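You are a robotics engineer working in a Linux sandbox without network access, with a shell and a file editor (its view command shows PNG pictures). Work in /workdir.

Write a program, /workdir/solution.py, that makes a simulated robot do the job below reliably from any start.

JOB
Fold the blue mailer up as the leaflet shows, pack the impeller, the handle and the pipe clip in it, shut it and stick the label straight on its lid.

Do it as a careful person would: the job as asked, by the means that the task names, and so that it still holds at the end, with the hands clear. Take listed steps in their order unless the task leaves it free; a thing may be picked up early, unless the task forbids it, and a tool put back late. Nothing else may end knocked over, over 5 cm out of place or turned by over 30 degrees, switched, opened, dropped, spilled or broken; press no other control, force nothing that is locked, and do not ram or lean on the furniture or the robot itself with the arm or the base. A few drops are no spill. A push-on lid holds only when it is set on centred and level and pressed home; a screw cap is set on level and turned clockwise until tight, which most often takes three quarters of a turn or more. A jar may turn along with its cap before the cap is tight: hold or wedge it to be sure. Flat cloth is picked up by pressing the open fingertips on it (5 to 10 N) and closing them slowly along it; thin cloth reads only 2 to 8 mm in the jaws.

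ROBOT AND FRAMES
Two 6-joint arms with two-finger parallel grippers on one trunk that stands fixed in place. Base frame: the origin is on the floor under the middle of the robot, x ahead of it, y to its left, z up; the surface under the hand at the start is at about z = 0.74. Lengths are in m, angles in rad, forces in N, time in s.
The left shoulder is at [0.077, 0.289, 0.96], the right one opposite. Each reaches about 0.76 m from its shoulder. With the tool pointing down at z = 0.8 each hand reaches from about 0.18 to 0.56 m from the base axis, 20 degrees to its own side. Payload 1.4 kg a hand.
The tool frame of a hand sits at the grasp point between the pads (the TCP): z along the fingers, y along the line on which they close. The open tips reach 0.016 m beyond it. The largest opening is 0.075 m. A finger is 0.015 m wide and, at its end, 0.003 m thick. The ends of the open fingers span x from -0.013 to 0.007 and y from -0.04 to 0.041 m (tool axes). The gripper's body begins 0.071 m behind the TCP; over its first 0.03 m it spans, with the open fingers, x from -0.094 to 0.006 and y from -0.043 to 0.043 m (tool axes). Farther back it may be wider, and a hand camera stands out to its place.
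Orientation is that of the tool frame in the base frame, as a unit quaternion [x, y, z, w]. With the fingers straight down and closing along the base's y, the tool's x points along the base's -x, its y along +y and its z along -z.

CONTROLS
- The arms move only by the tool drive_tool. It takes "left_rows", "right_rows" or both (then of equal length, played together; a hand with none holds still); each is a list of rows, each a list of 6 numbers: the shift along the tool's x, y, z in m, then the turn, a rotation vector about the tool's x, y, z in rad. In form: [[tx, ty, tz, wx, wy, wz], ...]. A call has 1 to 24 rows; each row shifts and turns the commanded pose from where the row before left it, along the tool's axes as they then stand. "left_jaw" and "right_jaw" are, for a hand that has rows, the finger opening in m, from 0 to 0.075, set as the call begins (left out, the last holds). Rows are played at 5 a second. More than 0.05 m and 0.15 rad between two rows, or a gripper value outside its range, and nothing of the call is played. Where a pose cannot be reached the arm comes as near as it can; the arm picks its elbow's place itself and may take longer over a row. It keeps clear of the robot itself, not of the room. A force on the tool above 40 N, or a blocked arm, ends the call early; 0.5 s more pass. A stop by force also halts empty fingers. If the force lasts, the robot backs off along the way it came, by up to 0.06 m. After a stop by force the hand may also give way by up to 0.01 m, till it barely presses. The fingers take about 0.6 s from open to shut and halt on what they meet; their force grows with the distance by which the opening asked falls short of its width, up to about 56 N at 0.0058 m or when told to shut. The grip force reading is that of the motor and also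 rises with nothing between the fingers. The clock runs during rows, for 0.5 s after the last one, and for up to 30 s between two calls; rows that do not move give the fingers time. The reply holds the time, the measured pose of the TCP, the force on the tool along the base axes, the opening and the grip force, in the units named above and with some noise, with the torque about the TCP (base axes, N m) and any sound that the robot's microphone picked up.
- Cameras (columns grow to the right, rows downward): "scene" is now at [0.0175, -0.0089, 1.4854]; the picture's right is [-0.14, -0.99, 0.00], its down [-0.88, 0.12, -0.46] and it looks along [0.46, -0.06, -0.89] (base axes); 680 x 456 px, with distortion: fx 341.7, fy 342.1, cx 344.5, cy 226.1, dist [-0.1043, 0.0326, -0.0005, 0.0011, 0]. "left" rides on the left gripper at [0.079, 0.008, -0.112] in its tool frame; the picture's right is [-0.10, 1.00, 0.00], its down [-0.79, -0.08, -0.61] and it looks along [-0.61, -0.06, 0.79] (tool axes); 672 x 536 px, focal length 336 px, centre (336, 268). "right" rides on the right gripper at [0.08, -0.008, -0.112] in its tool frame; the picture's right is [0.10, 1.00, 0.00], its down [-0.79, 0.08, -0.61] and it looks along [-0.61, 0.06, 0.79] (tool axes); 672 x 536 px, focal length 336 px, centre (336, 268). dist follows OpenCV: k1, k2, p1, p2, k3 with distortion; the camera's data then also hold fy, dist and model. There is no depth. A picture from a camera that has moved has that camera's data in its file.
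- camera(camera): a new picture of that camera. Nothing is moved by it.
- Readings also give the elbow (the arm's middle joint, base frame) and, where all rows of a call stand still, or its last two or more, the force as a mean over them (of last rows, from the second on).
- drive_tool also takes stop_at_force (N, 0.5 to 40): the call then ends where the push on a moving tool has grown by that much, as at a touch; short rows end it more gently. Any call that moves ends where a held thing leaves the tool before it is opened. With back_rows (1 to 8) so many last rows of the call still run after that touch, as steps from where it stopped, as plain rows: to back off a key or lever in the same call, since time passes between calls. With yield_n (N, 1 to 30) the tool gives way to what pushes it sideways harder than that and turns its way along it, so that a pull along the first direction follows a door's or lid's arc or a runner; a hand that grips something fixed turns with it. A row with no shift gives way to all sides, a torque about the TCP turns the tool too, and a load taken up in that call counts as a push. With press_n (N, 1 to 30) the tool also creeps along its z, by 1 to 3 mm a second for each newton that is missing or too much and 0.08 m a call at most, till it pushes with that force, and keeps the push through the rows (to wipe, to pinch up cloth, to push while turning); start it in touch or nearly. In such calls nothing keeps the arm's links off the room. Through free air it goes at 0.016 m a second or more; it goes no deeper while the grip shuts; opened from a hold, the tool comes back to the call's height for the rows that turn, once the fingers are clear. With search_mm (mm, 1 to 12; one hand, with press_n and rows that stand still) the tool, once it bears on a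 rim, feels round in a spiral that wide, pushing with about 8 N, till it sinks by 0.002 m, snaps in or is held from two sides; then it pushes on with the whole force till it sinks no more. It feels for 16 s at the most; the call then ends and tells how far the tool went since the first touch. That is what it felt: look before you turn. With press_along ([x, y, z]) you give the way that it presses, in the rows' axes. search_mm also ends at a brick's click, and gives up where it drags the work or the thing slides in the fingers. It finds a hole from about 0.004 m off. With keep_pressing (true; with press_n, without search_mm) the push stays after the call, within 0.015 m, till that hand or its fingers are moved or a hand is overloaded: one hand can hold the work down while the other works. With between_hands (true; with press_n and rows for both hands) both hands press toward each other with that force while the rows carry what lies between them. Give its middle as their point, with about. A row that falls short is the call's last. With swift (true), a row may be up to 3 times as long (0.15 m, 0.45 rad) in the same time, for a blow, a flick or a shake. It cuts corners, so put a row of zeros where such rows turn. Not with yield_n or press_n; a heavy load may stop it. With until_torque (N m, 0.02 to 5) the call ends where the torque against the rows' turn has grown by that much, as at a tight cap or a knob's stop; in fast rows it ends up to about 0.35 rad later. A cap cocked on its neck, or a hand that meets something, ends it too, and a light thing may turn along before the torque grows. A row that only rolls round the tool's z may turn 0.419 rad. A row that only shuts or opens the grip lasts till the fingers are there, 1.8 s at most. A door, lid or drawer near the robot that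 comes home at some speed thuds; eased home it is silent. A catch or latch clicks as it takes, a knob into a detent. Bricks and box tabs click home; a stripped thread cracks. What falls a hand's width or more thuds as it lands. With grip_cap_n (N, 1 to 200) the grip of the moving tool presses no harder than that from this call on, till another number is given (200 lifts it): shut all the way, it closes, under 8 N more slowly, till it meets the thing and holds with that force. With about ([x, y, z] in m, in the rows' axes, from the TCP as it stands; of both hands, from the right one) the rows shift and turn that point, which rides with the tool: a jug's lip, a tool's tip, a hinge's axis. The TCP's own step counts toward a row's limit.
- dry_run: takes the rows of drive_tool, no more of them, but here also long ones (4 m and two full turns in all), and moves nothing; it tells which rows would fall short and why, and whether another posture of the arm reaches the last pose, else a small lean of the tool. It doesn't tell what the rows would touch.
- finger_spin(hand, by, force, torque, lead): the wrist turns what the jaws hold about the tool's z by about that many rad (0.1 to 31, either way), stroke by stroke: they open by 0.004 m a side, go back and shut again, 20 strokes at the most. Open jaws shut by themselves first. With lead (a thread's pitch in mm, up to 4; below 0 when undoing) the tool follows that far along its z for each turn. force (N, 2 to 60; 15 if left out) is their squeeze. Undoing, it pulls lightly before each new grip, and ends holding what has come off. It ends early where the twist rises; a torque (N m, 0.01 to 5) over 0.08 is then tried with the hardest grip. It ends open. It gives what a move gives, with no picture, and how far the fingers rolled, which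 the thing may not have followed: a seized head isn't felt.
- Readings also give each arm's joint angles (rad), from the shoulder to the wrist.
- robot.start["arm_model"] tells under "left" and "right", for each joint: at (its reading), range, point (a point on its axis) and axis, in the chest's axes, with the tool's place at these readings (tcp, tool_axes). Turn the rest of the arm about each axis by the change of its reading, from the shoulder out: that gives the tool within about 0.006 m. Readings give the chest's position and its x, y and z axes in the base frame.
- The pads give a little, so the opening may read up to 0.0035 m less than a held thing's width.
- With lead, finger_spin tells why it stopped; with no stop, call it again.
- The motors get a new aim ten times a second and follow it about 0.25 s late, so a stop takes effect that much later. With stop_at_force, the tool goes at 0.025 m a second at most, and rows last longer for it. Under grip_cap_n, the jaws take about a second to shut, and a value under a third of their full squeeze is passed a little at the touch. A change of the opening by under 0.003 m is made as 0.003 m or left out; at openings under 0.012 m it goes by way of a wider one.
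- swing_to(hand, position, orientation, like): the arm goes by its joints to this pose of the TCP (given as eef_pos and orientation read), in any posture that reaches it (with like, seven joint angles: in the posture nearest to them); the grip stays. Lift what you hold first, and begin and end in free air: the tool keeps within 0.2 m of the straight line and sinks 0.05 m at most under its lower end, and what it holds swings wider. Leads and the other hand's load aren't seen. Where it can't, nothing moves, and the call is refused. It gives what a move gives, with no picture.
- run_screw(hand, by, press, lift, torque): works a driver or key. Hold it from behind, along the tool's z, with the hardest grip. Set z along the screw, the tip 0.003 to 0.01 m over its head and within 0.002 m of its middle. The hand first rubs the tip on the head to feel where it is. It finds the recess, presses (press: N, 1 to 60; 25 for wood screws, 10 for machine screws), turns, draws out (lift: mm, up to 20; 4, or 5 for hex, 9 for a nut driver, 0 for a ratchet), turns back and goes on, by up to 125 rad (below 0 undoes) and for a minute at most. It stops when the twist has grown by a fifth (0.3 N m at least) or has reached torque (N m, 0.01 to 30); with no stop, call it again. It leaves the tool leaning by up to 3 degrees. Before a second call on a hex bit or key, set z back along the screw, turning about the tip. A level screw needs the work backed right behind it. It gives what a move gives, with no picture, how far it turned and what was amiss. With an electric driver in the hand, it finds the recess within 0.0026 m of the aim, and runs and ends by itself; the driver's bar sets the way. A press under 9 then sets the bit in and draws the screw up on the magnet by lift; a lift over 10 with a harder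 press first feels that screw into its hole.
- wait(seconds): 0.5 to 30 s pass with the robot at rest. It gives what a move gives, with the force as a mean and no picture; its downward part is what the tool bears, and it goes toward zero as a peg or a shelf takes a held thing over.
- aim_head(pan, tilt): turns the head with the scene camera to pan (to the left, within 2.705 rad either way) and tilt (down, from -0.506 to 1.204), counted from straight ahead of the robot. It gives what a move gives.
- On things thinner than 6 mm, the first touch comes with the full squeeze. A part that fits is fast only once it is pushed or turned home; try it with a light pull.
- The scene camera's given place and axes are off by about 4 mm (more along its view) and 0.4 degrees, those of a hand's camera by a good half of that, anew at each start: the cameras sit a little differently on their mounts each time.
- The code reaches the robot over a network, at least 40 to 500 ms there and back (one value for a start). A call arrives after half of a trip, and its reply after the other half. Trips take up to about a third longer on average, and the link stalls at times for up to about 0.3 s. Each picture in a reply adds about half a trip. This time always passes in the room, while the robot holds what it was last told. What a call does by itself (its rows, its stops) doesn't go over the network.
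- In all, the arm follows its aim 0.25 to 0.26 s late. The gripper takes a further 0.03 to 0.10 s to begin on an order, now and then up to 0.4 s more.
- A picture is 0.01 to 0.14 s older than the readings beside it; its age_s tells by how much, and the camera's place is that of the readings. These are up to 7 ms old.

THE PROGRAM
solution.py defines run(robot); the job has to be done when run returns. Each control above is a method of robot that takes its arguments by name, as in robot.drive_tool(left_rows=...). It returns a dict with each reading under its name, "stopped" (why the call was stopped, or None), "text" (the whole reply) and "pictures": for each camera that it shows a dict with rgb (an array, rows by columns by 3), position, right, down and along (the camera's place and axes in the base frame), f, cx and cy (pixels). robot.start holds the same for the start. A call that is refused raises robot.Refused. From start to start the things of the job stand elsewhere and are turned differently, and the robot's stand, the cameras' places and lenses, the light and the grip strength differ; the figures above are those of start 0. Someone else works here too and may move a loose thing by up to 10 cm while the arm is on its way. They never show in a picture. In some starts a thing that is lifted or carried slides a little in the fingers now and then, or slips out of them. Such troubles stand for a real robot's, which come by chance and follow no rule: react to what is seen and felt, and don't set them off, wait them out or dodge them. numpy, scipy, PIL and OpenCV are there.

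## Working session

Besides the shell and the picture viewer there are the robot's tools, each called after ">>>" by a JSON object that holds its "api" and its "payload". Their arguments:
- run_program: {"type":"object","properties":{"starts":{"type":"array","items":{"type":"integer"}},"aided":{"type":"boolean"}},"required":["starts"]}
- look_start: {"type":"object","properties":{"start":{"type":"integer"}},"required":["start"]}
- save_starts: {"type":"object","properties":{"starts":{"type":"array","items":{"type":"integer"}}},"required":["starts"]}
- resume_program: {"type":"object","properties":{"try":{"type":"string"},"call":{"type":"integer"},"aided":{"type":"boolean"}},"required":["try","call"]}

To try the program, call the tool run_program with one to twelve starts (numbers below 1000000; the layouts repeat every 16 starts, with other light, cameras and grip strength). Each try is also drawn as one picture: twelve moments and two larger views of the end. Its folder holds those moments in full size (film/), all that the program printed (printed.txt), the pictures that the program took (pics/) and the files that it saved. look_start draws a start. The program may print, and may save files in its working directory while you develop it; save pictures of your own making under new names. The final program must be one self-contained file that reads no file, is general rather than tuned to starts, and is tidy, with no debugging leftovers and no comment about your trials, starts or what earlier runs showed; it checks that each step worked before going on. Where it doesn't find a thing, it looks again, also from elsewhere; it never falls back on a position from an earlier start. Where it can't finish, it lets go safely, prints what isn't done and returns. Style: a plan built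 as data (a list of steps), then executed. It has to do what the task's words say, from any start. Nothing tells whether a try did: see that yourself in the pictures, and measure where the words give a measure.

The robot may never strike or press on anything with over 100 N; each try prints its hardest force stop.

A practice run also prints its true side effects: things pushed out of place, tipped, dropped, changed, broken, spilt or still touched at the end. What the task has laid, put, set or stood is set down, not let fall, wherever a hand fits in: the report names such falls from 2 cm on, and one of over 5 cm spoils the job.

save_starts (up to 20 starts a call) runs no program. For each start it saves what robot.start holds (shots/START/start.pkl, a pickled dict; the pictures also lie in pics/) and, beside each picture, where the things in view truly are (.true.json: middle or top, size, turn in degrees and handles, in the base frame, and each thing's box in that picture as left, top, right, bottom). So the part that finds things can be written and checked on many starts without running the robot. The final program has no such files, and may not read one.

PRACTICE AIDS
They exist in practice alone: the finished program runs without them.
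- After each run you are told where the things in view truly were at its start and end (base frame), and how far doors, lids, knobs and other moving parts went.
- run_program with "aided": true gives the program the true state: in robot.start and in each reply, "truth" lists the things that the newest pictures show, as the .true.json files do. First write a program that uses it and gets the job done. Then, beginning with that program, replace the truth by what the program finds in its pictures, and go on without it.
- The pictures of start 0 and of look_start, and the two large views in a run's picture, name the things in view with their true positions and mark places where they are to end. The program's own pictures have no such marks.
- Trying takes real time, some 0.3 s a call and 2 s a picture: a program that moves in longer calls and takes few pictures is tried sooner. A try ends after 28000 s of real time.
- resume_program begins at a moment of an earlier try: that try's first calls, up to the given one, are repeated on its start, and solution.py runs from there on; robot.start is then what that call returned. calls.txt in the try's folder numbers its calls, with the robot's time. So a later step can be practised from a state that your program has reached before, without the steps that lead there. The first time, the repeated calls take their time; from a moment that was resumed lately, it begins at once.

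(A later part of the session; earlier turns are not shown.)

```bash
cd /workdir/src; cat f_fold.py
```

```text
# ---------------------------------------------------------------- folding

ELASTIC, KEPT = 13, 0.63
YIELD = {"front": 0.14, "back": 0.14, "lid": 0.13, "tuck": 0.12}


def settles(top):
    """The angle that a crease keeps after it was held at top degrees."""
    return max(0, KEPT * (top - ELASTIC))


def raised(target, mm):
    return pose(UP * mm * MM) @ target


def beside(rig, hand, target, x, y, z):
    """The target shifted along the mailer's axes, by mm, with y counted toward the hand's own side."""
    return pose(rig.along(x, SIGN[hand] * y, z) * MM) @ target


def park(rig, hand):
    """Take a hand up, and out of the head camera's way."""
    here = rig.arms[hand].goal
    if here[2, 3] < 0.9:
        rig.move(hand, raised(here, (0.9 - here[2, 3]) / MM))
    rig.travel(hand, pose((0.3, SIGN[hand] * 0.42, 1.05), aim(hand, -20, 25)))


def is_down(rig, hand):
    return rig.where(hand)[2] < 100


def hold(rig, hand, x, y, attitude, force=24, z=3, over=None):
    """Press the card to the table. A hand that is over it already needs no new look."""
    def place(up):
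        return rig.spot(hand, x, y, z + up, *attitude)

    if over is None:
        rig.move(hand, [place(125 - z), place(42)], jaw=0)
        rig.look(hand)
    else:
        rig.move(hand, place(over))
    rig.move(hand, place(7), settle=2)
    rig.move(hand, place(0), step=3, force=-4 * UP)
    rig.move(hand, place(0), force=-force * UP)
    rig.mailer.shaken(1.5, 0.5)
    rig.show("hold", hand)


def let_go(rig, hand, rise=100):
    here = rig.arms[hand].goal
    rig.move(hand, here, force=-4 * UP)
    rig.move(hand, raised(here, 12), step=4)
    rig.move(hand, raised(here, rise))
    rig.mailer.shaken(2, 0.7)


class Arc:
    """The way of a fingertip round a crease: x, y on the flat blank, off mm outside the card.

    The hand's attitude, and the fingertip's drift (mm) along x, may depend on the crease's angle."""

    def __init__(self, rig, hand, name, x, y, off, attitude, drift=np.zeros_like):
        self.rig, self.hand, self.name, self.attitude, self.drift = rig, hand, name, attitude, drift
        self.local = np.array([x, y, -off]) * MM
        panel = PANELS[name]
        self.out = np.cross(UP, panel.axis)
        self.radius = (self.local - panel.point) @ self.out
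        self.bias = np.zeros(3)

    def place(self, degrees, beyond=0):
        local = self.local + (self.out * beyond + (self.drift(degrees), 0, 0)) * MM
        point = carry(self.rig.mailer.posed(self.name, degrees), local)
        axes = aim(self.hand, *self.attitude(degrees)) if callable(self.attitude) else self.attitude
        return pose(point + self.bias, self.rig.mailer.frame[:3, :3] @ axes)

    def push(self, degrees, inward=0):
        axes = self.rig.mailer.posed(self.name, degrees)[:3, :3]
        torque = YIELD.get(self.name, 0.045) * np.clip(degrees / ELASTIC, 0, 1)
        return axes @ (UP * torque / self.radius - self.out * inward)

    def polar(self):
        """How far the fingertip is beyond its place (mm), and the crease's angle that it stands for."""
        tip = carry(inverse(self.rig.mailer.posed(self.name, 0)), self.rig.arms[self.hand].tip[:3, 3] - self.bias)
        tip -= PANELS[self.name].point
        angle = (np.arctan2(tip[2], tip @ self.out) - np.arctan2(self.local[2], self.radius)) / DEG
        return (np.hypot(tip[2], tip @ self.out) - np.hypot(self.local[2], self.radius)) / MM, (angle + 90) % 360 - 90

    def follow(self, start, top, inward=0, stride=22):
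        """Push the panel round to top degrees, making up for the arm's give on the way."""
        shift, aimed, now = np.zeros(3), start, start
        for _ in range(int((top - start) / stride) + 7):
            angles = np.linspace(aimed, min(top, now + np.clip(0.6 * (top - now), 5, stride)), 5)[1:]
            aimed = angles[-1]
            self.rig.move(self.hand, [pose(shift) @ self.place(a) for a in angles], step=6,
                          force=[self.push(a, inward) for a in angles])
            miss = (self.place(aimed) - self.rig.arms[self.hand].tip)[:3, 3]
            if inward:
                radial = self.rig.mailer.posed(self.name, aimed)[:3, :3] @ self.out
                miss -= radial * (miss @ radial)
            shift = np.clip(shift + 0.7 * miss, -0.025, 0.025)
            beyond, now = self.polar()
            self.rig.mailer.expect(self.name, now, 8)
            if VERBOSE: self.rig.picture("scene"); self.rig.picture(self.hand); self.rig.show(f"   arc {aimed:.0f} now {now:.0f} b{beyond:.0f}", self.hand)
            if now > top - 1.5 or beyond < -12:
                break
        self.rig.show(f"  arc {aimed:.0f} now {now:.0f} b{beyond:.0f} shift{shift*1e3}", self.hand)
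        return now

    def back_to(self, start, end):
        angles = np.linspace(start, end, 2 + int(abs(start - end) / 8))[1:]
        self.rig.mailer.expect(self.name, max(end, settles(start)), 8)
        self.rig.move(self.hand, [self.place(a) for a in angles], step=10)


VERBOSE = 0


def prise_wing(rig, hand, press=7):
    """Lift a lid wing by pressing on its edge, so that it stays a little off the table."""
    wing = hand + " wing"
    if rig.mailer.angle("back") > 12:
        return
    hold(rig, OTHER[hand], 140, 10, (60, 30, 0))
    arc = Arc(rig, hand, wing, 192, SIGN[hand] * 135.7, 0, aim(hand, 0, 18))
    for top in (21, 25, 30, 35):
        rig.move(hand, [raised(arc.place(0, 10), 70), raised(arc.place(0, 10), 20)], jaw=0, settle=1)
        rig.look(hand)
        rig.move(hand, raised(arc.place(0, 7), 5), settle=2)
        rig.move(hand, raised(arc.place(0, 7), -1), step=2, force=-2 * UP)
        ramp = np.linspace(0.15, 1, 7)
        rig.move(hand, [raised(arc.place(0, 7 - 9 * k), -1) for k in ramp],
                 force=[arc.push(0, press * k) - 2 * UP for k in ramp])
        arc.bias = (rig.arms[hand].tip - arc.place(0))[:3, 3] + UP * 1.5 * MM
        rig.show("edge", hand)
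        reached = arc.follow(0, top, press, 12)
        arc.bias = np.zeros(3)
        rig.wait(2)
        rig.move(hand, [arc.place(reached - 3, 16), scoop(rig, hand, 186, 152, 28, 66)], step=7, jaw=0)
        rig.mailer.shaken(2, 1)
        kept = rig.measure(wing, 8, -2, 30, hand, "scene")
        if kept is not None and kept > 4.8:
            return let_go(rig, OTHER[hand], 40)
    raise Trouble("the lid's wing doesn't come off the table")


def scoop(rig, hand, x, y, z, side):
    """The pose that has the tip of the open hand's lower pad at this place."""
    return rig.spot(hand, x, y, z, 0, 18, side) @ pose((0, -SIGN[hand] * 37.5 * MM, 0))


def lift_back(rig, hand):
    """Slide the lower finger under the wing and the lid, and lift them till the back wall keeps an angle."""
    s = SIGN[hand]
    if rig.mailer.angle("back") > 12:
        return
    hold(rig, OTHER[hand], 22, 22, (90, 12, -34), over=20)
    rig.move(hand, scoop(rig, hand, 186, 152, 22, 66), jaw=75, settle=1)
    rig.look(hand)
    rig.move(hand, scoop(rig, hand, 186, 146, 7, 66), settle=2)
    rig.move(hand, [scoop(rig, hand, 186, y, z, 66) for y, z in ((144, 2), (120, 2))], step=4, force=-1.5 * UP)
    rig.call("camera", camera=hand); rig.show("in", hand)
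    rig.move(hand, [scoop(rig, hand, 186, y, z, 67) for y, z in ((105, 6), (85, 8), (64, 9))], step=5,
             force=[rig.along(0, -s * f, 0.5) for f in (0.5, 1, 1.5)])
    rig.call("camera", camera=hand); rig.show("root", hand)
    angles = np.array([10, 20, 32, 44, 54])
    arc = [scoop(rig, hand, 56.5 + 130 * cos(a), 64, 130 * sin(a), min(84, 67 + a)) for a in angles]
    rig.move(hand, arc, step=6, force=[rig.along(-sin(a), -s * 0.5, cos(a)) * min(1.3, a / 12) for a in angles])
    rig.call("camera", camera=hand); rig.show("up", hand)
    rig.wait(3)
    rig.move(hand, [arc[2], scoop(rig, hand, 182, 70, 28, 76), scoop(rig, hand, 182, 165, 28, 72)], step=10)
    rig.mailer.shaken(3, 1.5)
    rig.mailer.expect("lid", 2, 3)
    rig.mailer.expect(hand + " wing", 8, 4)
    kept = rig.measure("back", 21, 0, 45, "scene", hand)
    if kept is None or kept < 12:
        raise Trouble("the back wall doesn't come off the table")


def lean_of_lid(rig):
    """The angle at which the tuck flap stands from the back crease."""
    return rig.mailer.angle("back") + rig.mailer.angle("lid") * 2 / 3


def behind_lid(rig, hand, lean):
    """Put the fingertips behind the tuck flap, from the side. Returns their way round the back crease."""
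    def attitude(a):
        return np.interp(a, [90, 140], [0, 12]), np.interp(a, [90, 140], [lean, 8]), np.interp(a, [90, 140], [72, 52])

    arc = Arc(rig, hand, "back", 258, SIGN[hand] * 58, 15, attitude)
    start = lean_of_lid(rig) - 2
    rig.move(hand, [beside(rig, hand, arc.place(start), -20, 110, 30), beside(rig, hand, arc.place(start), 0, 36, 16)],
             jaw=0, settle=1)
    rig.look(hand)
    start = min(start, lean_of_lid(rig) - 2)
    rig.move(hand, arc.place(start), step=10, settle=1)
    return arc, start


def leave_lid(rig, hand, arc, reached):
    """Let the back wall spring back, and see where it stays."""
    arc.back_to(reached, 72)
    rig.move(hand, [beside(rig, hand, arc.place(72), 0, 75, 30), rig.spot(hand, 30, 230, 190, 0, 10, 40)])
    rig.mailer.expect("lid", 1, 3)
    return rig.measure("back", 86, 60, 102, "scene", hand)


def press_back(rig, hand, arc, start, top):
    """Lay the back wall over the base and press near its crease. Returns the angle that it keeps."""
    arc.follow(start, 142, stride=25)
    way = [Arc(rig, hand, "back", x, SIGN[hand] * y, off, aim(hand, *posture)) for x, y, off, posture in
           ((225, 52, 10, (25, 8, 40)), (185, 46, 6, (45, 10, 25)), (150, 42, 4, (65, 12, 10)), (112, 40, 3, (75, 12, 0)))]
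    root = way[-1]
    rig.move(hand, [part.place(a) for part, a in zip(way, (139, 134, 129, 123))], step=10,
             force=[part.push(135, 0.5) for part in way])
    rig.call("camera", camera=hand); rig.show(f"root {root.polar()[0]:.0f} {root.polar()[1]:.0f}", hand)
    for angle in (113, 106, 100):
        if root.polar()[0] > 16:
            rig.move(hand, [root.place(angle, 15), root.place(angle)], step=10)
            rig.show(f"inward {angle} {root.polar()[0]:.0f}", hand)
    rig.move(hand, [root.place(a) for a in (127, 137)], step=5, force=root.push(135))
    press = 3
    for _ in range(7):
        rig.move(hand, root.place(top), step=3, force=press * root.push(top) * root.radius / YIELD["back"], rest=8)
        rig.show(f"press {press:.1f} polar {root.polar()[1]:.1f}", hand)
        short = top - root.polar()[1]
        press = np.clip(press + (0.3 * (short + 1) if short > 1 else -1.2), 0, 13)
    rig.move(hand, [part.place(125) for part in (*way[::-1], arc)], step=12)
    for side in HANDS:
        rig.mailer.expect(side + " back ear", -10, 9)
    return leave_lid(rig, hand, arc, 125)


def raise_back(rig, hand):
    """Push the back wall up by the tuck flap, and press its crease till it stays upright."""
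    other, top = OTHER[hand], 145.5
    if is_down(rig, other):
        arc, start = behind_lid(rig, hand, 15)
        arc.back_to(arc.follow(start, 92, stride=25), 40)
        let_go(rig, other, 50)
        hold(rig, other, 20, 148, (0, 4, 25), force=18)
        start = 40
    else:
        hold(rig, other, 20, 148, (0, 4, 25), force=18)
        arc, start = behind_lid(rig, hand, 15)
    kept = press_back(rig, hand, arc, start, top)
    for least in (84.5, 84, 82):
        if kept is not None and kept < least:
            top = min(164, top + 87.5 - kept)
            kept = press_back(rig, hand, *behind_lid(rig, hand, 15), top)
    let_go(rig, other, 110)
    if kept is None or kept < 78:
        raise Trouble("the back wall doesn't stay upright")


def flatten_wing(rig, hand):
    """Pinch the wing and the lid together, so that the wing clears the side wall later on."""
    def place(out):
        grip = pose(np.array([190, SIGN[hand] * (68 + out), out / 12]) * MM, about("y", 90) @ aim(hand, 90, 55))
        return rig.mailer.poses["lid"] @ grip

    rig.move(hand, [raised(place(110), 30), place(85)], jaw=50, settle=1)
    rig.look(hand)
    rig.move(hand, place(0), step=12, settle=1)
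    rig.move(hand, place(0), jaw=0, rest=8)
    rig.call("camera", camera=hand); rig.show("pinched", hand)
    rig.move(hand, place(0), jaw=40, rest=3)
    rig.move(hand, [place(85), raised(place(120), 30)], step=15)
    rig.mailer.shaken(2, 1)
    rig.mailer.expect("back", rig.mailer.angle("back"), 4)
    rig.measure(hand + " wing", 4, -8, 20, hand, "scene")


def right_back(rig, hand):
    """Undo the lean that the back wall has taken, but no more, or the lid's wing is in the side wall's way."""
    for least, top in ((84, 92), (84, 97), (78, 103)):
        if lean_of_lid(rig) >= least:
            return
        arc, start = behind_lid(rig, hand, np.interp(lean_of_lid(rig), [25, 60], [45, 25]))
        leave_lid(rig, hand, arc, arc.follow(start, top))


def grip_place(hand, y, radius, lean):
    """The fingertips' pose on the flat front wall, for a grip from its free edge."""
    return pose(np.array([-56.5 - radius, SIGN[hand] * y, 0]) * MM, about("y", -90) @ aim(hand, 90, lean))


def swing_front(rig, hand, grip, start, end, press=3):
    """Turn the gripped front wall about its crease, the table bearing the base."""
    angles = np.linspace(start, end, 2 + int(abs(end - start) / 8))[1:]
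    rig.move(hand, [rig.mailer.posed("front", a) @ grip for a in angles], force=-press * UP, step=10)
    rig.mailer.expect("front", end, 3)


def raise_front(rig, hand):
    """Rock the blank back by its lid, take the front wall out of the air and fold it on the table."""
    other, back = OTHER[hand], rig.mailer.angle("back")
    if rig.mailer.angle("front") > 40:
        return
    lid = Arc(rig, other, "back", 222, SIGN[other] * 10, -5, lambda a: (35, 45, -20))
    grip = grip_place(hand, 45, 36, 32)
    fork = pose(rig.along(-12, 0, 15) * MM) @ rig.mailer.posed("front", 58) @ grip
    rig.move(other, [raised(lid.place(back + 24), 10), lid.place(back + 7)], settle=1)
    rig.move(hand, [pose(rig.along(-32, -SIGN[other] * 20, 50) * MM) @ fork, pose(rig.along(-32, 0, 12) * MM) @ fork], jaw=56, settle=1)
    rig.look(hand)
    rig.move(other, [lid.place(back - a, -a / 4) for a in (0, 10, 20, 30, 40)], step=7)
    rig.call("camera", camera=hand); rig.show("tipped", other)
    rig.move(hand, fork, step=8, settle=1)
    rig.call("camera", camera=hand); rig.show("fork", hand)
    rig.move(hand, fork, jaw=18)
    rig.move(other, [lid.place(back - a) for a in (30, 15, 0, -12)], step=12)
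    rig.move(hand, fork, jaw=0, rest=4)
    rig.call("camera", camera=hand); rig.show("shut", hand)
    rig.move(other, rig.spot(other, 40, 210, 200, 0, 10, 30))
    rig.move(hand, rig.mailer.posed("front", 58) @ grip, force=-3 * UP, step=5)
    rig.call("camera", camera=hand); rig.show("down", hand)
    swing_front(rig, hand, grip, 58, 102)
    rig.wait(5)
    rig.call("camera", camera="scene"); rig.show("over", hand)
    swing_front(rig, hand, grip, 102, 60, 1)
    rig.move(hand, rig.arms[hand].goal, jaw=30, rest=3)
    rig.mailer.shaken(10, 4)
    rig.mailer.expect("back", back - 16, 6)
    kept = rig.measure("front", 55, -5, 80, "scene", hand)
    if kept is None or kept < 40:
        raise Trouble("the front wall doesn't stay up")


def hold_front(rig, hand, y=25, lean=35):
    """Take the front wall by its faces and hold it upright on the table."""
    grip, start = grip_place(hand, y, 38, lean), max(58, rig.mailer.angle("front"))

    def place(back):
        return rig.mailer.posed("front", start) @ grip @ pose((0, 0, -back * MM))

    rig.move(hand, place(55), jaw=40, settle=1)
    rig.look(hand)
    rig.move(hand, place(0), step=10, settle=1)
    rig.move(hand, place(0), jaw=0, rest=4)
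    if rig.arms[hand].jaw < MM:
        raise Trouble("the fingers have missed the front wall")
    swing_front(rig, hand, grip, start, max(85, start), 4)
    bear_down(rig, hand, 10)
    rig.mailer.shaken(4, 2)
    rig.look(hand)
    rig.look("scene")
    rig.mailer.ride(hand)
    rig.show("held", hand)


def right_front(rig, hand):
    """Bring the held front wall quite upright, so that its ear lies low."""
    change = rig.mailer.posed("front", np.clip(rig.mailer.angle("front") + 4, 80, 89)) @ inverse(rig.mailer.poses["front"])
    rig.mailer.ride(None)
    rig.move(hand, change @ rig.arms[hand].goal, force=-8 * UP)
    rig.mailer.ride(hand)
    rig.mailer.expect("front", 88, 2)
    rig.mailer.shaken(2, 1)
    rig.show("front righted", hand)


def survey(rig, hand):
    """Take the hand's camera over its side of the box."""
    rig.move(hand, [rig.spot(hand, x, y, 135, 90, 12, -10) for x, y in ((-35, 165), (-8, 100))])


def fold_ear(rig, hand, wall):
    """Swing an ear into the box and on, until it rests along the side."""
    def attitude(b):
        if wall == "front":
            return np.interp(b, [0, 30], [75, 90]), 50, np.interp(b, [0, 30, 125, 150], [-12, 0, 0, 8])
        return np.interp(b, [30, 100], [0, -25]), np.interp(b, [30, 100], [7, 0]), np.interp(b, [30, 100], [54, 62])

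    def drift(b):
        return np.interp(b, [-15, 45, 95, 150], [-8, 8, 12, 2]) if wall == "back" else 0

    arc = Arc(rig, hand, f"{hand} {wall} ear", -92 if wall == "front" else 76, SIGN[hand] * 122, 6, attitude, drift)
    top, kept = 148, rig.mailer.angle(arc.name)
    if arc.name in rig.mailer.settled:
        return
    rig.mailer.expect(arc.name, kept, 7 if wall == "back" else 4)
    for attempt in range(4):
        if attempt and wall == "back":
            right_back(rig, hand)
        start = min(40, kept - 24)
        rig.move(hand, [beside(rig, hand, arc.place(start), 0, 48, up) for up in (80, 15)], jaw=0, settle=1)
        rig.look(hand)
        start = min(start, rig.mailer.angle(arc.name) - 22)
        rig.show(f"  ear at {rig.mailer.angle(arc.name):.0f} was {kept:.0f} true {rig.fresh.get(arc.name)}")
        rig.move(hand, arc.place(start), step=10, settle=1)
        reached = arc.follow(start, top)
        rig.wait(6)
        arc.back_to(reached, 60)
        rig.move(hand, [raised(arc.place(55, 30), 10), raised(arc.place(55, 55), 60)])
        survey(rig, hand)
        rig.mailer.shaken(2, 1)
        if wall == "back" and "back" not in rig.mailer.settled:
            rig.mailer.expect(arc.name, 70, 30)
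            rig.measure("back", 72, 15, 100, hand, "scene")
        kept = rig.measure(arc.name, settles(reached), -42, 110, hand, "scene")
        if kept is None:
            kept = settles(reached) if rig.mailer.angle("back") > 62 else 50
        if kept > 80:
            return rig.mailer.settle(arc.name, kept, 3)
        top = np.clip(reached + 8, top, 160)
    raise Trouble(f"the {arc.name} springs back to {kept:.0f} degrees")


def bear_down(rig, hand, force):
    rig.move(hand, rig.arms[hand].goal, force=-force * UP)


def astride(rig, hand, y, z, jaw, side):
    """The pose that has the outer of the two fingertips at y, z beside the box."""
    place = rig.spot(hand, np.interp(z, [20, 55], [23, -4]), y, z, 0, np.interp(z, [20, 55], [46, 36]), side)
    return place @ pose((0, -SIGN[hand] * jaw / 2 * MM, 0))


WIPE = ((57, 48, 26, 4), (56, 38, 14, 4), (50, 34, 2, 4), (40, 32, 0, 3.5), (28, 30, 0, 3), (20, 30, 0, 2.5), (19, 30, 0, 2))


def wipe_wall(rig, hand):
    """With the outer finger backing the outer wall, wipe the inner wall down and against it."""
    shift, arm = np.zeros(3), rig.arms[hand]
    for name, degrees, within in (("outer", 50, 6), ("top", 45, 15), ("inner", 35, 25)):
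        rig.mailer.expect(f"{hand} {name}", degrees, within)
    for z, jaw, side, inward in WIPE:
        target = astride(rig, hand, 91, z, jaw, side)
        for again in (True, z > 45, False):
            rig.move(hand, pose(shift) @ target, step=4, swing=4, force=rig.along(0, -SIGN[hand] * inward, -inward), jaw=jaw)
            miss = (target - arm.tip)[:3, 3]
            shift = np.clip(shift + 0.6 * (miss - rig.along(0, 1, 0) * (miss @ rig.along(0, 1, 0))), -0.02, 0.02)
            rig.call("camera", camera=hand); rig.show(f"wipe {z} {jaw} {shift*1e3}", hand)
            if z == WIPE[0][0] or miss[2] > -6.5 * MM:
                break
            if not again:
                leave_wall(rig, hand)
                raise Trouble(f"the {hand} inner wall doesn't go down")


def leave_wall(rig, hand):
    rig.move(hand, astride(rig, hand, 104, 36, 50, 5), jaw=50, step=6)
    rig.move(hand, [astride(rig, hand, y, z, 75, side) for y, z, side in ((115, 56, 25), (145, 56, 50), (185, 90, 55))],
             jaw=75, step=12)
    rig.call("camera", camera=hand); rig.show(f"left", hand)


def on_wall(rig, hand, total, lean, side, jaw=0):
    """The pose that has the inner finger on the inner wall, at total degrees from flat."""
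    s, curl = SIGN[hand], max(0, total - 90) / 2
    point = carry(rig.mailer.posed(hand + " inner", curl, curl, min(90, total)), np.array([-4, s * 203, -3]) * MM)
    axes = rig.mailer.frame[:3, :3] @ aim(hand, 0, lean, side)
    return pose(point + axes[:, 1] * s * (jaw / 2 + 2) * MM, axes)


def lift_wall(rig, hand, edge, roll):
    """Roll the held box about a line, edge mm to the holder's side, reach under its flat side wall and bend that up."""
    s, other, outer = SIGN[hand], OTHER[hand], hand + " outer"

    def rolled(degrees):
        return frame @ pivot(np.array([0, -s * edge * MM, 0]), (s * degrees * DEG, 0, 0)) @ inverse(frame) @ held

    for attempt in range(4):
        if rig.mailer.angle(outer) > 17:
            return
        if attempt == 3:
            raise Trouble(f"the {outer} wall doesn't come off the table")
        rig.move(hand, rig.spot(hand, -32, 250, 25, 0, 15, 54), jaw=0, settle=1)
        rig.look(hand)
        bear_down(rig, other, 3)
        held, frame, grip = rig.arms[other].goal, rig.mailer.frame, rig.arms[other].q
        rig.mailer.ride(None)
        rig.move(other, [raised(rolled(roll * k / 3), 3 * k * attempt) for k in (1, 2, 3)], force=-UP, swing=3)
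        rig.call("camera", camera=hand); rig.call("camera", camera="scene"); rig.show(f"rolled {turn_of(rig.arms[other].tip@inverse(held))@frame[:3,:3]/DEG} {rig.hts()}", hand, other)
        rig.move(hand, [rig.spot(hand, -32, 208, 25, 0, 15, 54), rig.spot(hand, -8, 185, 45, 0, 15, 64)], step=12)
        rig.call("camera", camera=hand); rig.show("under", hand)
        rig.move(other, [rolled(roll * k / 3) for k in (2, 1, 0)], force=-4 * UP, swing=3)
        rig.mailer.holder, rig.mailer.held_at = other, grip
        for force in (15, 8):
            bear_down(rig, other, force)
        rig.mailer.shaken(3, 1)
        way = [on_wall(rig, hand, total, lean, side) for total, lean, side in ((35, 15, 64), (50, 20, 64), (68, 30, 60))]
        rig.move(hand, way, step=9, force=rig.along(0, -s * 0.7, 0.5), rest=10)
        rig.call("camera", camera=hand); rig.show("lifted", hand, other)
        rig.move(hand, [way[1], way[0], rig.spot(hand, -8, 250, 55, 0, 15, 64), rig.spot(hand, 0, 245, 160, 0, 10, 40)])
        if "back" not in rig.mailer.settled:
            rig.mailer.expect("back", rig.mailer.angle("back") - 3, 4)
        rig.measure(outer, 30, -5, 60, hand, "scene")
        rig.look("scene")


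def curl_wall(rig, hand):
    """Raise a side's outer wall and roll its inner wall over the ears."""
    s = SIGN[hand]
    if rig.mailer.angle(hand + " top") + rig.mailer.angle(hand + " inner") > 45:
        rig.move(hand, [astride(rig, hand, 185, z, 60, 52) for z in (110, 50)], jaw=60, settle=1)
        rig.look(hand)
        return rig.move(hand, [astride(rig, hand, y, z, 60, side) for y, z, side in ((140, 46, 48), (115, 54, 42), (92, 57, 36))],
                        step=6, force=rig.along(0, -s * 1.5, -0.5))
    rig.move(hand, rig.spot(hand, -8, 245, 34, 0, 15, 58), jaw=0, settle=1)
    rig.look(hand)
    rig.move(hand, [rig.spot(hand, -8, 205, 34, 0, 15, 58), rig.spot(hand, -4, 185, 45, 0, 15, 64)], step=12)
    rig.move(hand, [on_wall(rig, hand, *stage) for stage in ((35, 15, 64), (50, 20, 64), (70, 30, 60), (88, 36, 55))],
             step=9, force=rig.along(0, -s * 0.7, 0.5))
    rig.call("camera", camera=hand); rig.show("up", hand)
    rig.move(hand, on_wall(rig, hand, 92, 36, 52, 60), step=10)
    rig.move(hand, on_wall(rig, hand, 100, 36, 52, 60), jaw=60, step=4, rest=3)
    rig.move(hand, [on_wall(rig, hand, total, 36, side, 60) for total, side in ((130, 45), (158, 36))],
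             step=6, force=rig.along(0, -s * 1.5, -1))


def seat_wall(rig, hand, down, clicks):
    """Pinch the inner wall to the outer one, and ease the pinch while the palm presses the ridge, up to so many clicks."""
    arm = rig.arms[hand]
    for up in (3, 4, 4):
        rig.move(hand, raised(arm.tip, up), jaw=0, grip_cap_n=32, force=rig.along(0, -SIGN[hand], 1), rest=9)
        rig.call("camera", camera=hand); rig.show(f"close", hand)
        if arm.jaw < 12 * MM:
            break
    if arm.jaw < 4.5 * MM:
        leave_wall(rig, hand)
        for name in ("top", "inner"):
            rig.mailer.expect(f"{hand} {name}", 3, 10)
        rig.measure(hand + " outer", 3, -5, 95, hand, "scene")
        raise Trouble(f"the {hand} wall isn't between the fingers")
    seat = raised(arm.tip, -6)
    with suppress(Trouble):
        rig.move(hand, [seat] * 3, force=[-down * k * UP for k in (0.3, 0.7, 1)], contact=PALM, rest=4)
        rig.show(f"press {down}", hand)
        for jaw in (13, 0, 13, 0, 13):
            rig.move(hand, seat, force=-down * UP, contact=PALM, jaw=jaw, grip_cap_n=200 if jaw else 32, rest=6)
            rig.call("camera", camera=hand); rig.show(f"eased {jaw}", hand)
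            if jaw and rig.clicks >= clicks:
                break
    with suppress(Trouble):
        rig.move(hand, raised(seat, 6), jaw=20, grip_cap_n=200)


def lock_wall(rig, hand):
    """Seat a side wall till both of its tabs click. One that clicks late still sits high, and is seated once more."""
    clicks = rig.clicks + 2
    for attempt, down in enumerate((20, 22, 23, 24)):
        seat_wall(rig, hand, down, clicks)
        if rig.clicks >= clicks:
            if attempt:
                seat_wall(rig, hand, down, clicks)
            for name in ("front", "back", *(f"{hand} {name}" for name in ("outer", "top", "inner", "front ear", "back ear"))):
                rig.mailer.settle(name, 89.5, 1)
            return
    leave_wall(rig, hand)
    rig.mailer.expect(f"{hand} inner", 65, 10)
    raise Trouble(f"the tabs of the {hand} wall didn't click")


def hold_wall(rig, hand):
    """Hold the box by a locked side wall, which the fingers may be astride already, and tip it onto its floor."""
    if rig.mailer.holder == hand:
        return
    if not is_down(rig, hand):
        return grip_wall(rig, hand)
    rig.mailer.ride(None)
    rig.move(hand, pose(raised(rig.arms[hand].tip, 5)[:3, 3], astride(rig, hand, 85, 20, 0, -2)[:3, :3]), jaw=7, rest=5)
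    bear_down(rig, hand, 6)
    rig.mailer.ride(hand)
    rig.show("wall held", hand)


def let_wall_go(rig, hand):
    if not is_down(rig, hand):
        return
    if rig.mailer.holder == hand:
        rig.mailer.ride(None)
    here = rig.arms[hand].tip
    rig.move(hand, here, jaw=32, rest=3)
    rig.move(hand, raised(here, 22), step=6)
    rig.move(hand, [beside(rig, hand, here, -25, 0, 66), beside(rig, hand, here, -50, 110, 120)], step=15)
    rig.mailer.shaken(4, 2)


def let_front_go(rig, hand):
    here = rig.arms[hand].goal
    if not is_down(rig, hand):
        return
    if rig.mailer.holder == hand:
        rig.mailer.ride(None)
    rig.move(hand, here, jaw=30, rest=3)
    rig.move(hand, [here @ pose((0, 0, -0.06)), rig.spot(hand, -20, 170, 150, 80, 15, -10)])
    rig.mailer.shaken(4, 2)
    rig.mailer.expect("front", *((87, 3) if "front" in rig.mailer.settled else (55, 6)))
    rig.look(hand)
    rig.look("scene")


def carry_box(rig, hand, x, y, yaw=0):
    """Slide the held box to a place on the table."""
    rig.home, goal = (x, y, yaw), pose((x, y, TABLE), about("z", yaw))
    for _ in range(2):
        change = goal @ inverse(rig.mailer.frame)
        rig.move(hand, raised(change @ rig.arms[hand].goal, 2), step=10, swing=4, loaded=True)
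        rig.move(hand, raised(rig.arms[hand].goal, -2), force=-8 * UP, loaded=True)
        rig.mailer.shaken(3, 1.5)
        rig.look("scene")
        rig.show("carried", hand)
        if rig.is_home(12, 4):
            return
    if not rig.is_home(25, 8):
        raise Trouble("the box doesn't go along with the hand")
```

```bash
cd /workdir/src; cat j_plan.py; cat d_xfind.py
```

```text
# ---------------------------------------------------------------- the plan

def find_mailer(rig):
    """Search the flat blank all over the table."""
    for pan in (0, -0.25, 0.25):
        rig.call("aim_head", pan=pan, tilt=1.08)
        fit = rig.mailer.relocate(rig.picture("scene"), np.arange(0.22, 0.66, 0.06), np.arange(-0.32, 0.2, 0.06), range(0, 360, 30))
        if fit > 0.85 and rig.mailer.update(rig.picture("scene"))[1].sum() > 100:
            return
    raise Trouble("the mailer is nowhere to be seen")


def find_label(rig):
    """Look for the label with the head's camera, then with the right hand's from several places."""
    if rig.label.search(rig.picture("scene"), (0.38, -0.38), 0.23):
        return
    for x, y in ((0.36, -0.42), (0.36, -0.28), (0.26, -0.36)):
        rig.travel("right", pose((x, y, 0.98), aim("right", 0, 0)), jaw=75)
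        if rig.label.search(rig.picture("right"), (x + 0.1, y), (0.2, 0.16)):
            return park(rig, "right")
    raise Trouble("the label is nowhere to be seen")


def look_round(rig):
    for hand in HANDS:
        park(rig, hand)
    find_mailer(rig)
    find_label(rig)
    for part in rig.parts.values():
        find_part(rig, part)
    rig.show(f"found {rig.label.score:.2f} {[round(float(p.score),2) for p in rig.parts.values()]}")


def step_back(rig):
    for hand in HANDS:
        park(rig, hand)
    rig.look("scene")
    rig.show("back")


def left_of_feeder(rig, least, gap):
    """The nearest y, from least on, that is a gap left of the feeder."""
    corners = np.c_[oblong(OVERHANG, OVERHANG + 120, 60), np.zeros(4)] * MM
    return max(least, carry(rig.label.pose, corners)[:, 1].max() + gap)


def lay_out(rig):
    """Square the flat blank to the robot, near enough for both hands."""
    if rig.mailer.angle("back") < 12:
        shove(rig, 0.325, left_of_feeder(rig, 0.02, 0.26), 0)


def move_on(rig):
    """Make room in front of the blank."""
    if rig.mailer.angle("front") < 40:
        shove(rig, 0.42, left_of_feeder(rig, 0.075, 0.26), 0, (14, 4))


def fetch(rig):
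    """Bring the mailer back if it has strayed from its place: by a wall, if one stands free."""
    if rig.home is None or rig.is_home(28, 9):
        return
    if rig.mailer.angle("front") < 40 or rig.mailer.angle("lid") > 30:
        return shove(rig, *rig.home, (18, 6))
    hand = "left" if rig.mailer.x[1] + rig.home[1] > 0.2 else "right"
    take, leave = (grip_wall, let_wall_go) if rig.mailer.angle("tuck") > 35 else (hold_front, let_front_go)
    park(rig, OTHER[hand])
    rig.travel(hand, rig.spot(hand, -70, 150, 170, 80, 15, 10), jaw=40)
    take(rig, hand)
    carry_box(rig, hand, *rig.home)
    leave(rig, hand)
    park(rig, hand)


def make_way(rig):
    """Make room for the right hand between the blank and the feeder."""
    carry_box(rig, "left", 0.41, min(0.23, left_of_feeder(rig, 0.2, 0.385)))


def turn_to_shut(rig):
    """Turn the box so that both hands reach its lid, clear of the feeder."""
    carry_box(rig, "right", 0.395, left_of_feeder(rig, 0.02, 0.28), 30)


PLAN = [
    ("finding the things", [(look_round,)]),
    *[(f"putting the {name} aside", [(clear_away, name)]) for name in HANDLING],
    ("raising the back wall", [
        (step_back,), (lay_out,), (prise_wing, "left"), (lift_back, "left"), (raise_back, "left")]),
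    ("flattening the lid's wing", [(flatten_wing, "left")]),
    ("folding the left side wall", [
        (step_back,), (move_on,), (raise_front, "right"), (hold_front, "right"), (right_back, "left"),
        (fold_ear, "left", "back"), (fold_ear, "left", "front"), (lift_wall, "left", 137, 18), (right_back, "left"),
        (right_front, "right"), (curl_wall, "left"), (wipe_wall, "left"), (lock_wall, "left")]),
    ("folding the right side wall", [
        (hold_wall, "left"), (let_front_go, "right"), (make_way,),
        (fold_ear, "right", "back"), (fold_ear, "right", "front"), (lift_wall, "right", 90, 15),
        (curl_wall, "right"), (wipe_wall, "right"), (lock_wall, "right")]),
    ("setting the box ready", [
        (let_wall_go, "right"), (park, "right"), (hold_wall, "left"), (carry_box, "left", 0.425, 0.06),
        (let_wall_go, "left"), (step_back,)]),
    *[(f"packing the {name}", [(pack, name)]) for name in HANDLING],
    ("folding the tuck flap and the right wing", [
        (fetch,), (grip_wall, "left"), (fold_tuck, "right"), (fold_wing, "right"), (let_wall_go, "left")]),
    ("folding the left wing", [
        (grip_wall, "right"), (fold_wing, "left"), (park, "left"), (turn_to_shut,), (let_wall_go, "right")]),
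    ("shutting the lid", [(pin_box, "right"), (shut_lid, "left"), (unpin_box, "right")]),
    ("laying the label on the lid", [(take_label,), (lay_label,)]),
    ("pressing the label down", [(press_label,)]),
]
TRIES = 4


# ---------------------------------------------------------------- carrying it out

def withdraw(rig, hand):
    """Put back the part that a hand holds, open it and draw it out the way its fingers point."""
    arm = rig.arms[hand]
    if hand == "left" and rig.taken_from is not None and arm.jaw > 5 * MM:
        height = max(90, (arm.tip[2, 3] - TABLE) / MM)
        rig.move(hand, [pose((*place[:2, 3], TABLE + height * MM), place[:3, :3]) for place in (arm.tip, rig.taken_from)])
        set_down(rig, rig.taken_from)
    if arm.tip[2, 3] < 1.0 and not (hand == "right" and rig.pinch):
        rig.move(hand, arm.tip, jaw=np.clip(arm.jaw / MM + 10, 25, 75), grip_cap_n=200, rest=4)
        rig.move(hand, arm.goal @ pose((0, 0, -0.07)), step=10)
        rig.move(hand, pose((*arm.goal[:2, 3], max(0.97, arm.goal[2, 3])), arm.goal[:3, :3]))


def stand_clear(rig):
    """Let go safely and take both hands out of the way, the one that holds the mailer last."""
    hands = sorted(HANDS, key=lambda hand: hand == rig.mailer.holder)
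    rig.mailer.ride(None)
    for action, hand in product((withdraw, park), hands):
        with suppress(Trouble):
            action(rig, hand)
    rig.taken_from = None


def take_stock(rig):
    """See afresh where the mailer is and how its panels stand."""
    mailer = rig.mailer
    for name in CREASES:
        if name not in mailer.settled:
            mailer.expect(name, settles(mailer.angle(name)) if mailer.angle(name) > 100 else mailer.angle(name), 6)
    rig.find_again()
    for hand in rig.free_hands if mailer.angle("back") > 12 else ():
        with suppress(Trouble):
            rig.travel(hand, rig.spot(hand, -20, 170, 215, 80, 5, -15), jaw=75)
            rig.look(hand)
            park(rig, hand)
    rig.show("stock "+" ".join(f"{short(n)}{mailer.angle(n):.0f}/{rig.fresh.get(n,'?')}" for n in CREASES))


def carry_out(rig, plan):
    """Do the stages in turn. After a trouble, let go, look and take the stage up again."""
    for done, (purpose, steps) in enumerate(plan):
        for attempt in range(TRIES):
            try:
                if attempt and done:
                    take_stock(rig)
                    fetch(rig)
                for step, *arguments in steps:
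                    step(rig, *arguments)
                break
            except Trouble as trouble:
                print(f"Trouble in {purpose}: {trouble}.")
                stand_clear(rig)
        else:
            return print("Not done: " + "; ".join(purpose for purpose, _ in plan[done:]) + ".")
    print("The mailer is folded, packed, shut and labelled.")


# ---------------------------------------------------------------- searching

class Chart:
    """A picture redrawn on a level plane. Rows run along x, columns along y."""

    def __init__(self, view, height, centre, reach, cell):
        self.view, self.height, self.cell = view, height, cell
        self.corner = np.subtract(centre[:2], reach)
        x, y = np.meshgrid(*[low + np.arange(2 * r / cell) * cell for low, r in
                             zip(self.corner, np.broadcast_to(reach, 2))], indexing="ij")
        self.places = np.dstack([x, y])
        points = np.c_[x.ravel(), y.ravel(), np.full(x.size, height)]
        self.pixels = view.project(points).reshape(*x.shape, 2).astype(np.float32)
        ahead = view.depth(points) > 0.6 * np.linalg.norm(points - view.eye, axis=1)
        self.seen = ahead.reshape(x.shape) & ~view.covered(self.pixels)

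    def draw(self, image):
        return cv2.remap(image.astype(np.float32), self.pixels, None, cv2.INTER_LINEAR) * self.seen

    def stamp(self, shapes, radius):
        """Outlines (in metres about the middle), each with its value, as a small square map."""
        n = int(radius / self.cell)
        fine = np.zeros((3 * (2 * n + 1),) * 2, np.float32)
        for outline, value in shapes:
            cv2.fillPoly(fine, [np.round(3 * (outline[:, 1::-1] / self.cell + n) + 1).astype(np.int32)], value)
        return cv2.GaussianBlur(cv2.resize(fine, (2 * n + 1,) * 2, interpolation=cv2.INTER_AREA), (0, 0), 0.6)

    def match(self, image, stamps, centre, reach):
        """The best fit within reach of any of the stamps, which are given by their yaw: score (1 at best), x, y, yaw."""
        def spread(values, kernel):
            return cv2.filter2D(values.astype(np.float32), -1, kernel, borderType=cv2.BORDER_CONSTANT)

        evidence, best = self.draw(image), (-1, 0, 0, 0)
        near = np.all(np.abs(self.places - centre[:2]) <= reach, 2)
        for yaw, (stamp, window) in stamps.items():
            own = spread(0.25 + 0.75 * self.seen, stamp ** 2)
            scores = 2 * spread(evidence, stamp) / (spread(evidence ** 2, window) + np.maximum(own, 0.6 * (stamp ** 2).sum()))
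            k = np.unravel_index(np.where(near, scores, -1).argmax(), scores.shape)
            best = max(best, (scores[k], *self.places[k], yaw))
        return best


def ring(radius, start, end, centre=0.0):
    return [(radius * cos(a), centre + radius * sin(a)) for a in np.linspace(start, end, 24)]


def oblong(x0, x1, y, middle=0):
    return [(x0, middle - y), (x1, middle - y), (x1, middle + y), (x0, middle + y)]


def coloured(low, high, view):
    """Where the picture has a strong colour with a hue between these degrees."""
    hue, saturation, value = cv2.split(cv2.cvtColor(view.rgb / 255, cv2.COLOR_RGB2HSV))
    inside = np.minimum(hue - low, high - hue) / 4
    return np.clip(inside, 0, 1) * np.clip((saturation - 0.3) / 0.2, 0, 1) * (value > 0.1)


def lighter(view, size):
    """How much lighter than its surroundings each pixel is, as a ratio's logarithm."""
    grey = view.rgb.mean(2)
    small = cv2.resize(grey, None, fx=0.25, fy=0.25, interpolation=cv2.INTER_AREA)
    around = cv2.medianBlur(np.clip(small, 0, 255).astype(np.uint8), size)
    return np.log((grey + 8) / (cv2.resize(around, grey.shape[::-1]) + 8.0))


def white(view):
    colourless = view.rgb.min(2) > 0.72 * view.rgb.max(2)
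    return np.clip((lighter(view, 35 if view.name in HANDS else 11) - 0.04) / 0.16, 0, 1) * colourless


def contrast(view):
    """1 where the picture is as light as anything within a finger's width on the feeder's level, -1 where it is as dark."""
    size = int(0.026 * view.focus[0] * -view.pose[2, 2] / (view.eye[2] - FEEDER_TOP)) | 1
    grey = cv2.GaussianBlur(view.rgb.min(2), (0, 0), size / 16)
    light, dark = (extreme(grey, np.ones((size, size), np.uint8)) for extreme in (cv2.dilate, cv2.erode))
    return np.clip(2.5 * (2 * grey - light - dark) / (1.04 * light - dark + 3), -1, 1)


class Thing:
    """Something with a known outline (mm) at a known height, the score that is sure to be it, and where it was last seen."""

    def __init__(self, name, test, height, shapes, sure=0.7, yaws=range(0, 360, 6), margin=7):
        self.name, self.test, self.height, self.sure, self.yaws, self.margin = name, test, height, sure, yaws, margin
        self.shapes = [(np.c_[outline, np.zeros(len(outline))] * MM, value) for outline, value in shapes]
        self.radius = max(np.linalg.norm(outline, axis=1).max() for outline, _ in self.shapes)
        self.pose = None

    def search(self, view, centre, reach, least=None):
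        """Look for it within reach of the centre. Returns whether it is there."""
        def stamps(yaws):
            made = {}
            for yaw in yaws:
                stamp = chart.stamp([(outline @ about("z", yaw).T, value) for outline, value in self.shapes],
                                    self.radius + (self.margin + 3) * MM)
                edge = np.ones((2 * int(self.margin * MM / chart.cell) + 1,) * 2, np.uint8)
                made[yaw] = stamp, cv2.dilate((np.abs(stamp) > 0.1).astype(np.float32), edge)
            return made

        evidence = self.test(view)
        chart = Chart(view, self.height, centre, np.add(reach, self.radius), 2.5 * MM)
        _, x, y, yaw = chart.match(evidence, stamps(self.yaws), centre, np.add(reach, 0.02))
        chart = Chart(view, self.height, (x, y), self.radius + 0.02, MM)
        yaws = yaw + np.arange(-6, 7, 1.5) if len(self.yaws) > 1 else self.yaws
        self.score, x, y, yaw = chart.match(evidence, stamps(yaws), (x, y), 0.015)
        found = self.score > (least or self.sure)
        if found:
            self.pose = pose((x, y, self.height), about("z", yaw))
        return found


def make_parts():
    bar = [(47.5, -15), (47.5, 4), (36.5, 15), (-36.5, 15), (-47.5, 4), (-47.5, -15),
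           (-36.5, -15), (-36.5, -1), (-31, 4), (31, 4), (36.5, -1), (36.5, -15)]
    plate = [(-27, -20), (27, -20), (27, -12), (-27, -12)]
    clasp = ring(20.5, 118, 422, 2.5) + ring(15, 422, 118, 2.5)
    return {part.name: part for part in (
        Thing("handle", partial(coloured, 38, 68), TABLE + 9 * MM, [(bar, 1)], 0.65),
        Thing("impeller", partial(coloured, 4, 36), TABLE + 7 * MM, [(ring(26.5, 0, 360), 1)], yaws=[0]),
        Thing("pipe clip", white, TABLE + 15 * MM, [(plate, 1), (clasp, 1)], 0.82))}


LABEL_LONG, LABEL_WIDE, OVERHANG = 91, 100, 23
LABEL = oblong(0, LABEL_LONG, LABEL_WIDE / 2)
FEEDER_TOP = TABLE + 75 * MM


def make_label():
    """The label on its feeder. Its origin is the middle of the edge that stands out."""
    feeder, text, bar_code = oblong(OVERHANG, LABEL_LONG + 11, 60), oblong(42, 86, 32, 11), oblong(11, 25, 32, 2)
    return Thing("label", contrast, FEEDER_TOP, [(feeder, -1), (LABEL, 1), (text, 0), (bar_code, -1)], yaws=range(-48, 49, 6), margin=0)


def fit_sheet(view, place, outline, sigma):
    """Fit the outline (mm) of a white sheet to a picture, from a guess of its pose with this doubt (mm, degrees).

    Returns the pose, and the share of the edge in view that matches."""
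    sheet = Panel("", None, None, None, outline)
    rim, out, grey = sheet.rim[:, :3], sheet.rim[:, 3:], view.rgb.min(2)
    colourless = cv2.blur(view.tint, (5, 5)) < 0.15
    cov = np.diag(np.square(np.multiply(sigma, [MM] * 3 + [DEG] * 3)))
    change, steps = np.zeros(6), np.arange(-40, 40.1, 0.5)

    def drawn(x, points):
        return view.project(carry(place @ pose(x[:3], turn(x[3:])), points))

    for k in range(10):
        pixels = drawn(change, rim)
        along = drawn(change, rim + np.cross(out, UP) * MM) - pixels
        normals = along[:, ::-1] * (1, -1) / np.linalg.norm(along, axis=1)[:, None]
        normals *= np.sign(((drawn(change, rim + out * MM) - pixels) * normals).sum(1))[:, None]
        jac = np.array([((drawn(change + 1e-4 * unit, rim) - pixels) * normals).sum(1) * 1e4 for unit in np.eye(6)]).T
        spread = np.hypot(1, np.sqrt(((jac @ cov) * jac).sum(1)) * 0.55 ** k)
        line = pixels[:, None] + normals[:, None] * steps[None, :, None]
        shade, covered = view.sample(grey, line), view.covered(line)
        paper = np.percentile(view.sample(grey, drawn(change, rim - out * 12 * MM)), 80)
        inside = np.min([np.roll(shade, n, 1) for n in (3, 6, 9)], 0)
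        outside = np.max([np.roll(shade, -n, 1) for n in (3, 6, 9)], 0)
        slope = np.roll(shade, 1, 1) - np.roll(shade, -1, 1)
        good = (inside > 0.72 * paper) & (outside < 0.9 * inside) & (np.abs(steps) < np.minimum(35, 3 * spread)[:, None])
        good &= ~np.roll(covered, 4, 1) & ~np.roll(covered, -4, 1) & np.roll(view.sample(colourless, line, order=0), 9, 1)
        miss, ok = steps[np.where(good, slope, -1).argmax(1)], good.any(1)
        step = np.zeros(6)
        for _ in range(4):
            weight = ok / spread / (1 + ((miss - jac @ step) / spread) ** 2) ** 2
            step = np.linalg.solve(np.linalg.inv(cov) + jac.T @ (weight[:, None] * jac),
                                   jac.T @ (weight * miss) - np.linalg.solve(cov, change))
        change += step
    shown = ~view.covered(pixels)
    return place @ pose(change[:3], turn(change[3:])), (ok & (np.abs(miss) < 1.6)).sum() / max(shown.sum(), len(rim) / 2)
```

```bash
cd /workdir/src; cat a_geom.py | sed -n 1,200p; cat lg.sh; W=260 ./lg.sh 111 170 17 20 | head -60
```

```text
"""Fold the blue mailer, pack the three parts, shut it and stick the label on its lid."""
import re
from contextlib import suppress
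from functools import partial
from itertools import product

import cv2
import numpy as np
from scipy.ndimage import map_coordinates
from scipy.spatial.distance import cdist
from scipy.spatial.transform import Rotation

DEG = np.pi / 180
MM = 0.001
TABLE = 0.74
UP = np.array([0, 0, 1.0])
HANDS = ("left", "right")
SIGN = {"left": 1, "right": -1}
OTHER = {"left": "right", "right": "left"}


class Trouble(Exception):
    """A step did not go as it should."""


class Slipped(Trouble):
    """Something left the fingers during a move."""


# ---------------------------------------------------------------- poses

def turn(vector):
    return cv2.Rodrigues(np.array(vector, float))[0]


def turn_of(matrix):
    return Rotation.from_matrix(matrix[:3, :3]).as_rotvec()


def about(axis, degrees):
    return turn(np.eye(3)["xyz".index(axis)] * degrees * DEG)


def pose(place=(0, 0, 0), axes=np.eye(3)):
    out = np.eye(4)
    out[:3, :3], out[:3, 3] = axes, place
    return out


def inverse(m):
    return pose(-m[:3, :3].T @ m[:3, 3], m[:3, :3].T)


def carry(m, points):
    return points @ m[:3, :3].T + m[:3, 3]


def pivot(point, vector):
    return pose(point, turn(vector)) @ pose(-point)


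def aim(hand, heading=0, lean=0, side=0):
    """Tool axes, mirrored for the left hand. At zero the fingers point down and close along y.

    heading turns the hand inward, lean points the fingers along the heading, side points them
    across it (inward at heading 0). Degrees."""
    s = -SIGN[hand]
    return about("z", s * heading) @ about("x", s * side) @ about("y", -lean) @ np.diag([-1.0, 1, -1])


def between(a, b, step, swing):
    """Poses from a (left out) to b, at most step metres and swing radians apart."""
    shift, spin = b[:3, 3] - a[:3, 3], turn_of(a[:3, :3].T @ b[:3, :3])
    n = int(max(1, np.ceil(np.linalg.norm(shift) / step), np.ceil(np.linalg.norm(spin) / swing)))
    return [pose(a[:3, 3] + shift * k / n, a[:3, :3] @ turn(spin * k / n)) for k in range(1, n + 1)]


def off_by(a, b):
    """How far two poses are apart over the table, in millimetres and degrees."""
    change = inverse(b) @ a
    return np.linalg.norm(change[:2, 3]) / MM, abs(turn_of(change)[2]) / DEG


def sin(degrees):
    return np.sin(degrees * DEG)


def cos(degrees):
    return np.cos(degrees * DEG)


#!/bin/bash
# lg.sh run start from to : part of a log, without the slide's rows
sed -n "/^== ${3:-0} /,/^== ${4:-999} /p" /workdir/runs/$(printf %03d $1)_start$2/log.txt | grep -v '^    [0-9]' | grep -v "^  !! [0-9]* \[.stops so far[^,]*,[^,]*N.\]$" | cut -c1-${W:-190}
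== 17 lift_wall left 137 18 @362 t=764
rolled [17.7 -1.8 -0.3] li99 lo78 b43 ro10 ri2 #367 l:[-22.8 248.2  28.9] F[1 0 1] j0.0/44 r:[-54.2 -44.3  75.6] F[2 2 3] j2.4/60 box(437,68,-1,t16) e(-4,16,-0) ro=3 rt=10
under #368 l:[ -9.3 183.9  48.4] F[-4 -2  2] j0.0/43 box(437,68,-1,t17) e(-4,16,-0) rfe=2
lifted #372 l:[ -1.2 134.2 110.9] F[ 2  3 -3] j0.0/44 r:[-54.1 -25.9  40.3] F[-4 -5 10] j2.4/59 box(437,71,-2) e(-7,10,1) lfe=85 li=6 lo=63 lt=7 ro=1
  measure left outer likely 30 -> 31.9+-0.2 true 30.5 #374 lfe=82 li=1 lo=30 rt=1
== 18 right_back left @375 t=791
  arc 92 now 92 b0 shift[ 3.7  2.2 -2.2] #383 l:[ 64.1  57.7 203.6] F[ 2  0 -3] j0.0/44 box(437,71,-2) e(-5,6,1) back=91
  measure back likely 86 -> 85.4+-0.8 true 85.7 #386 back=86
== 19 right_front right @386 t=813
front righted #387 r:[-58.3 -21.2  41.2] F[1 1 9] j2.4/60 front=82
== 20 curl_wall left @387 t=815
```

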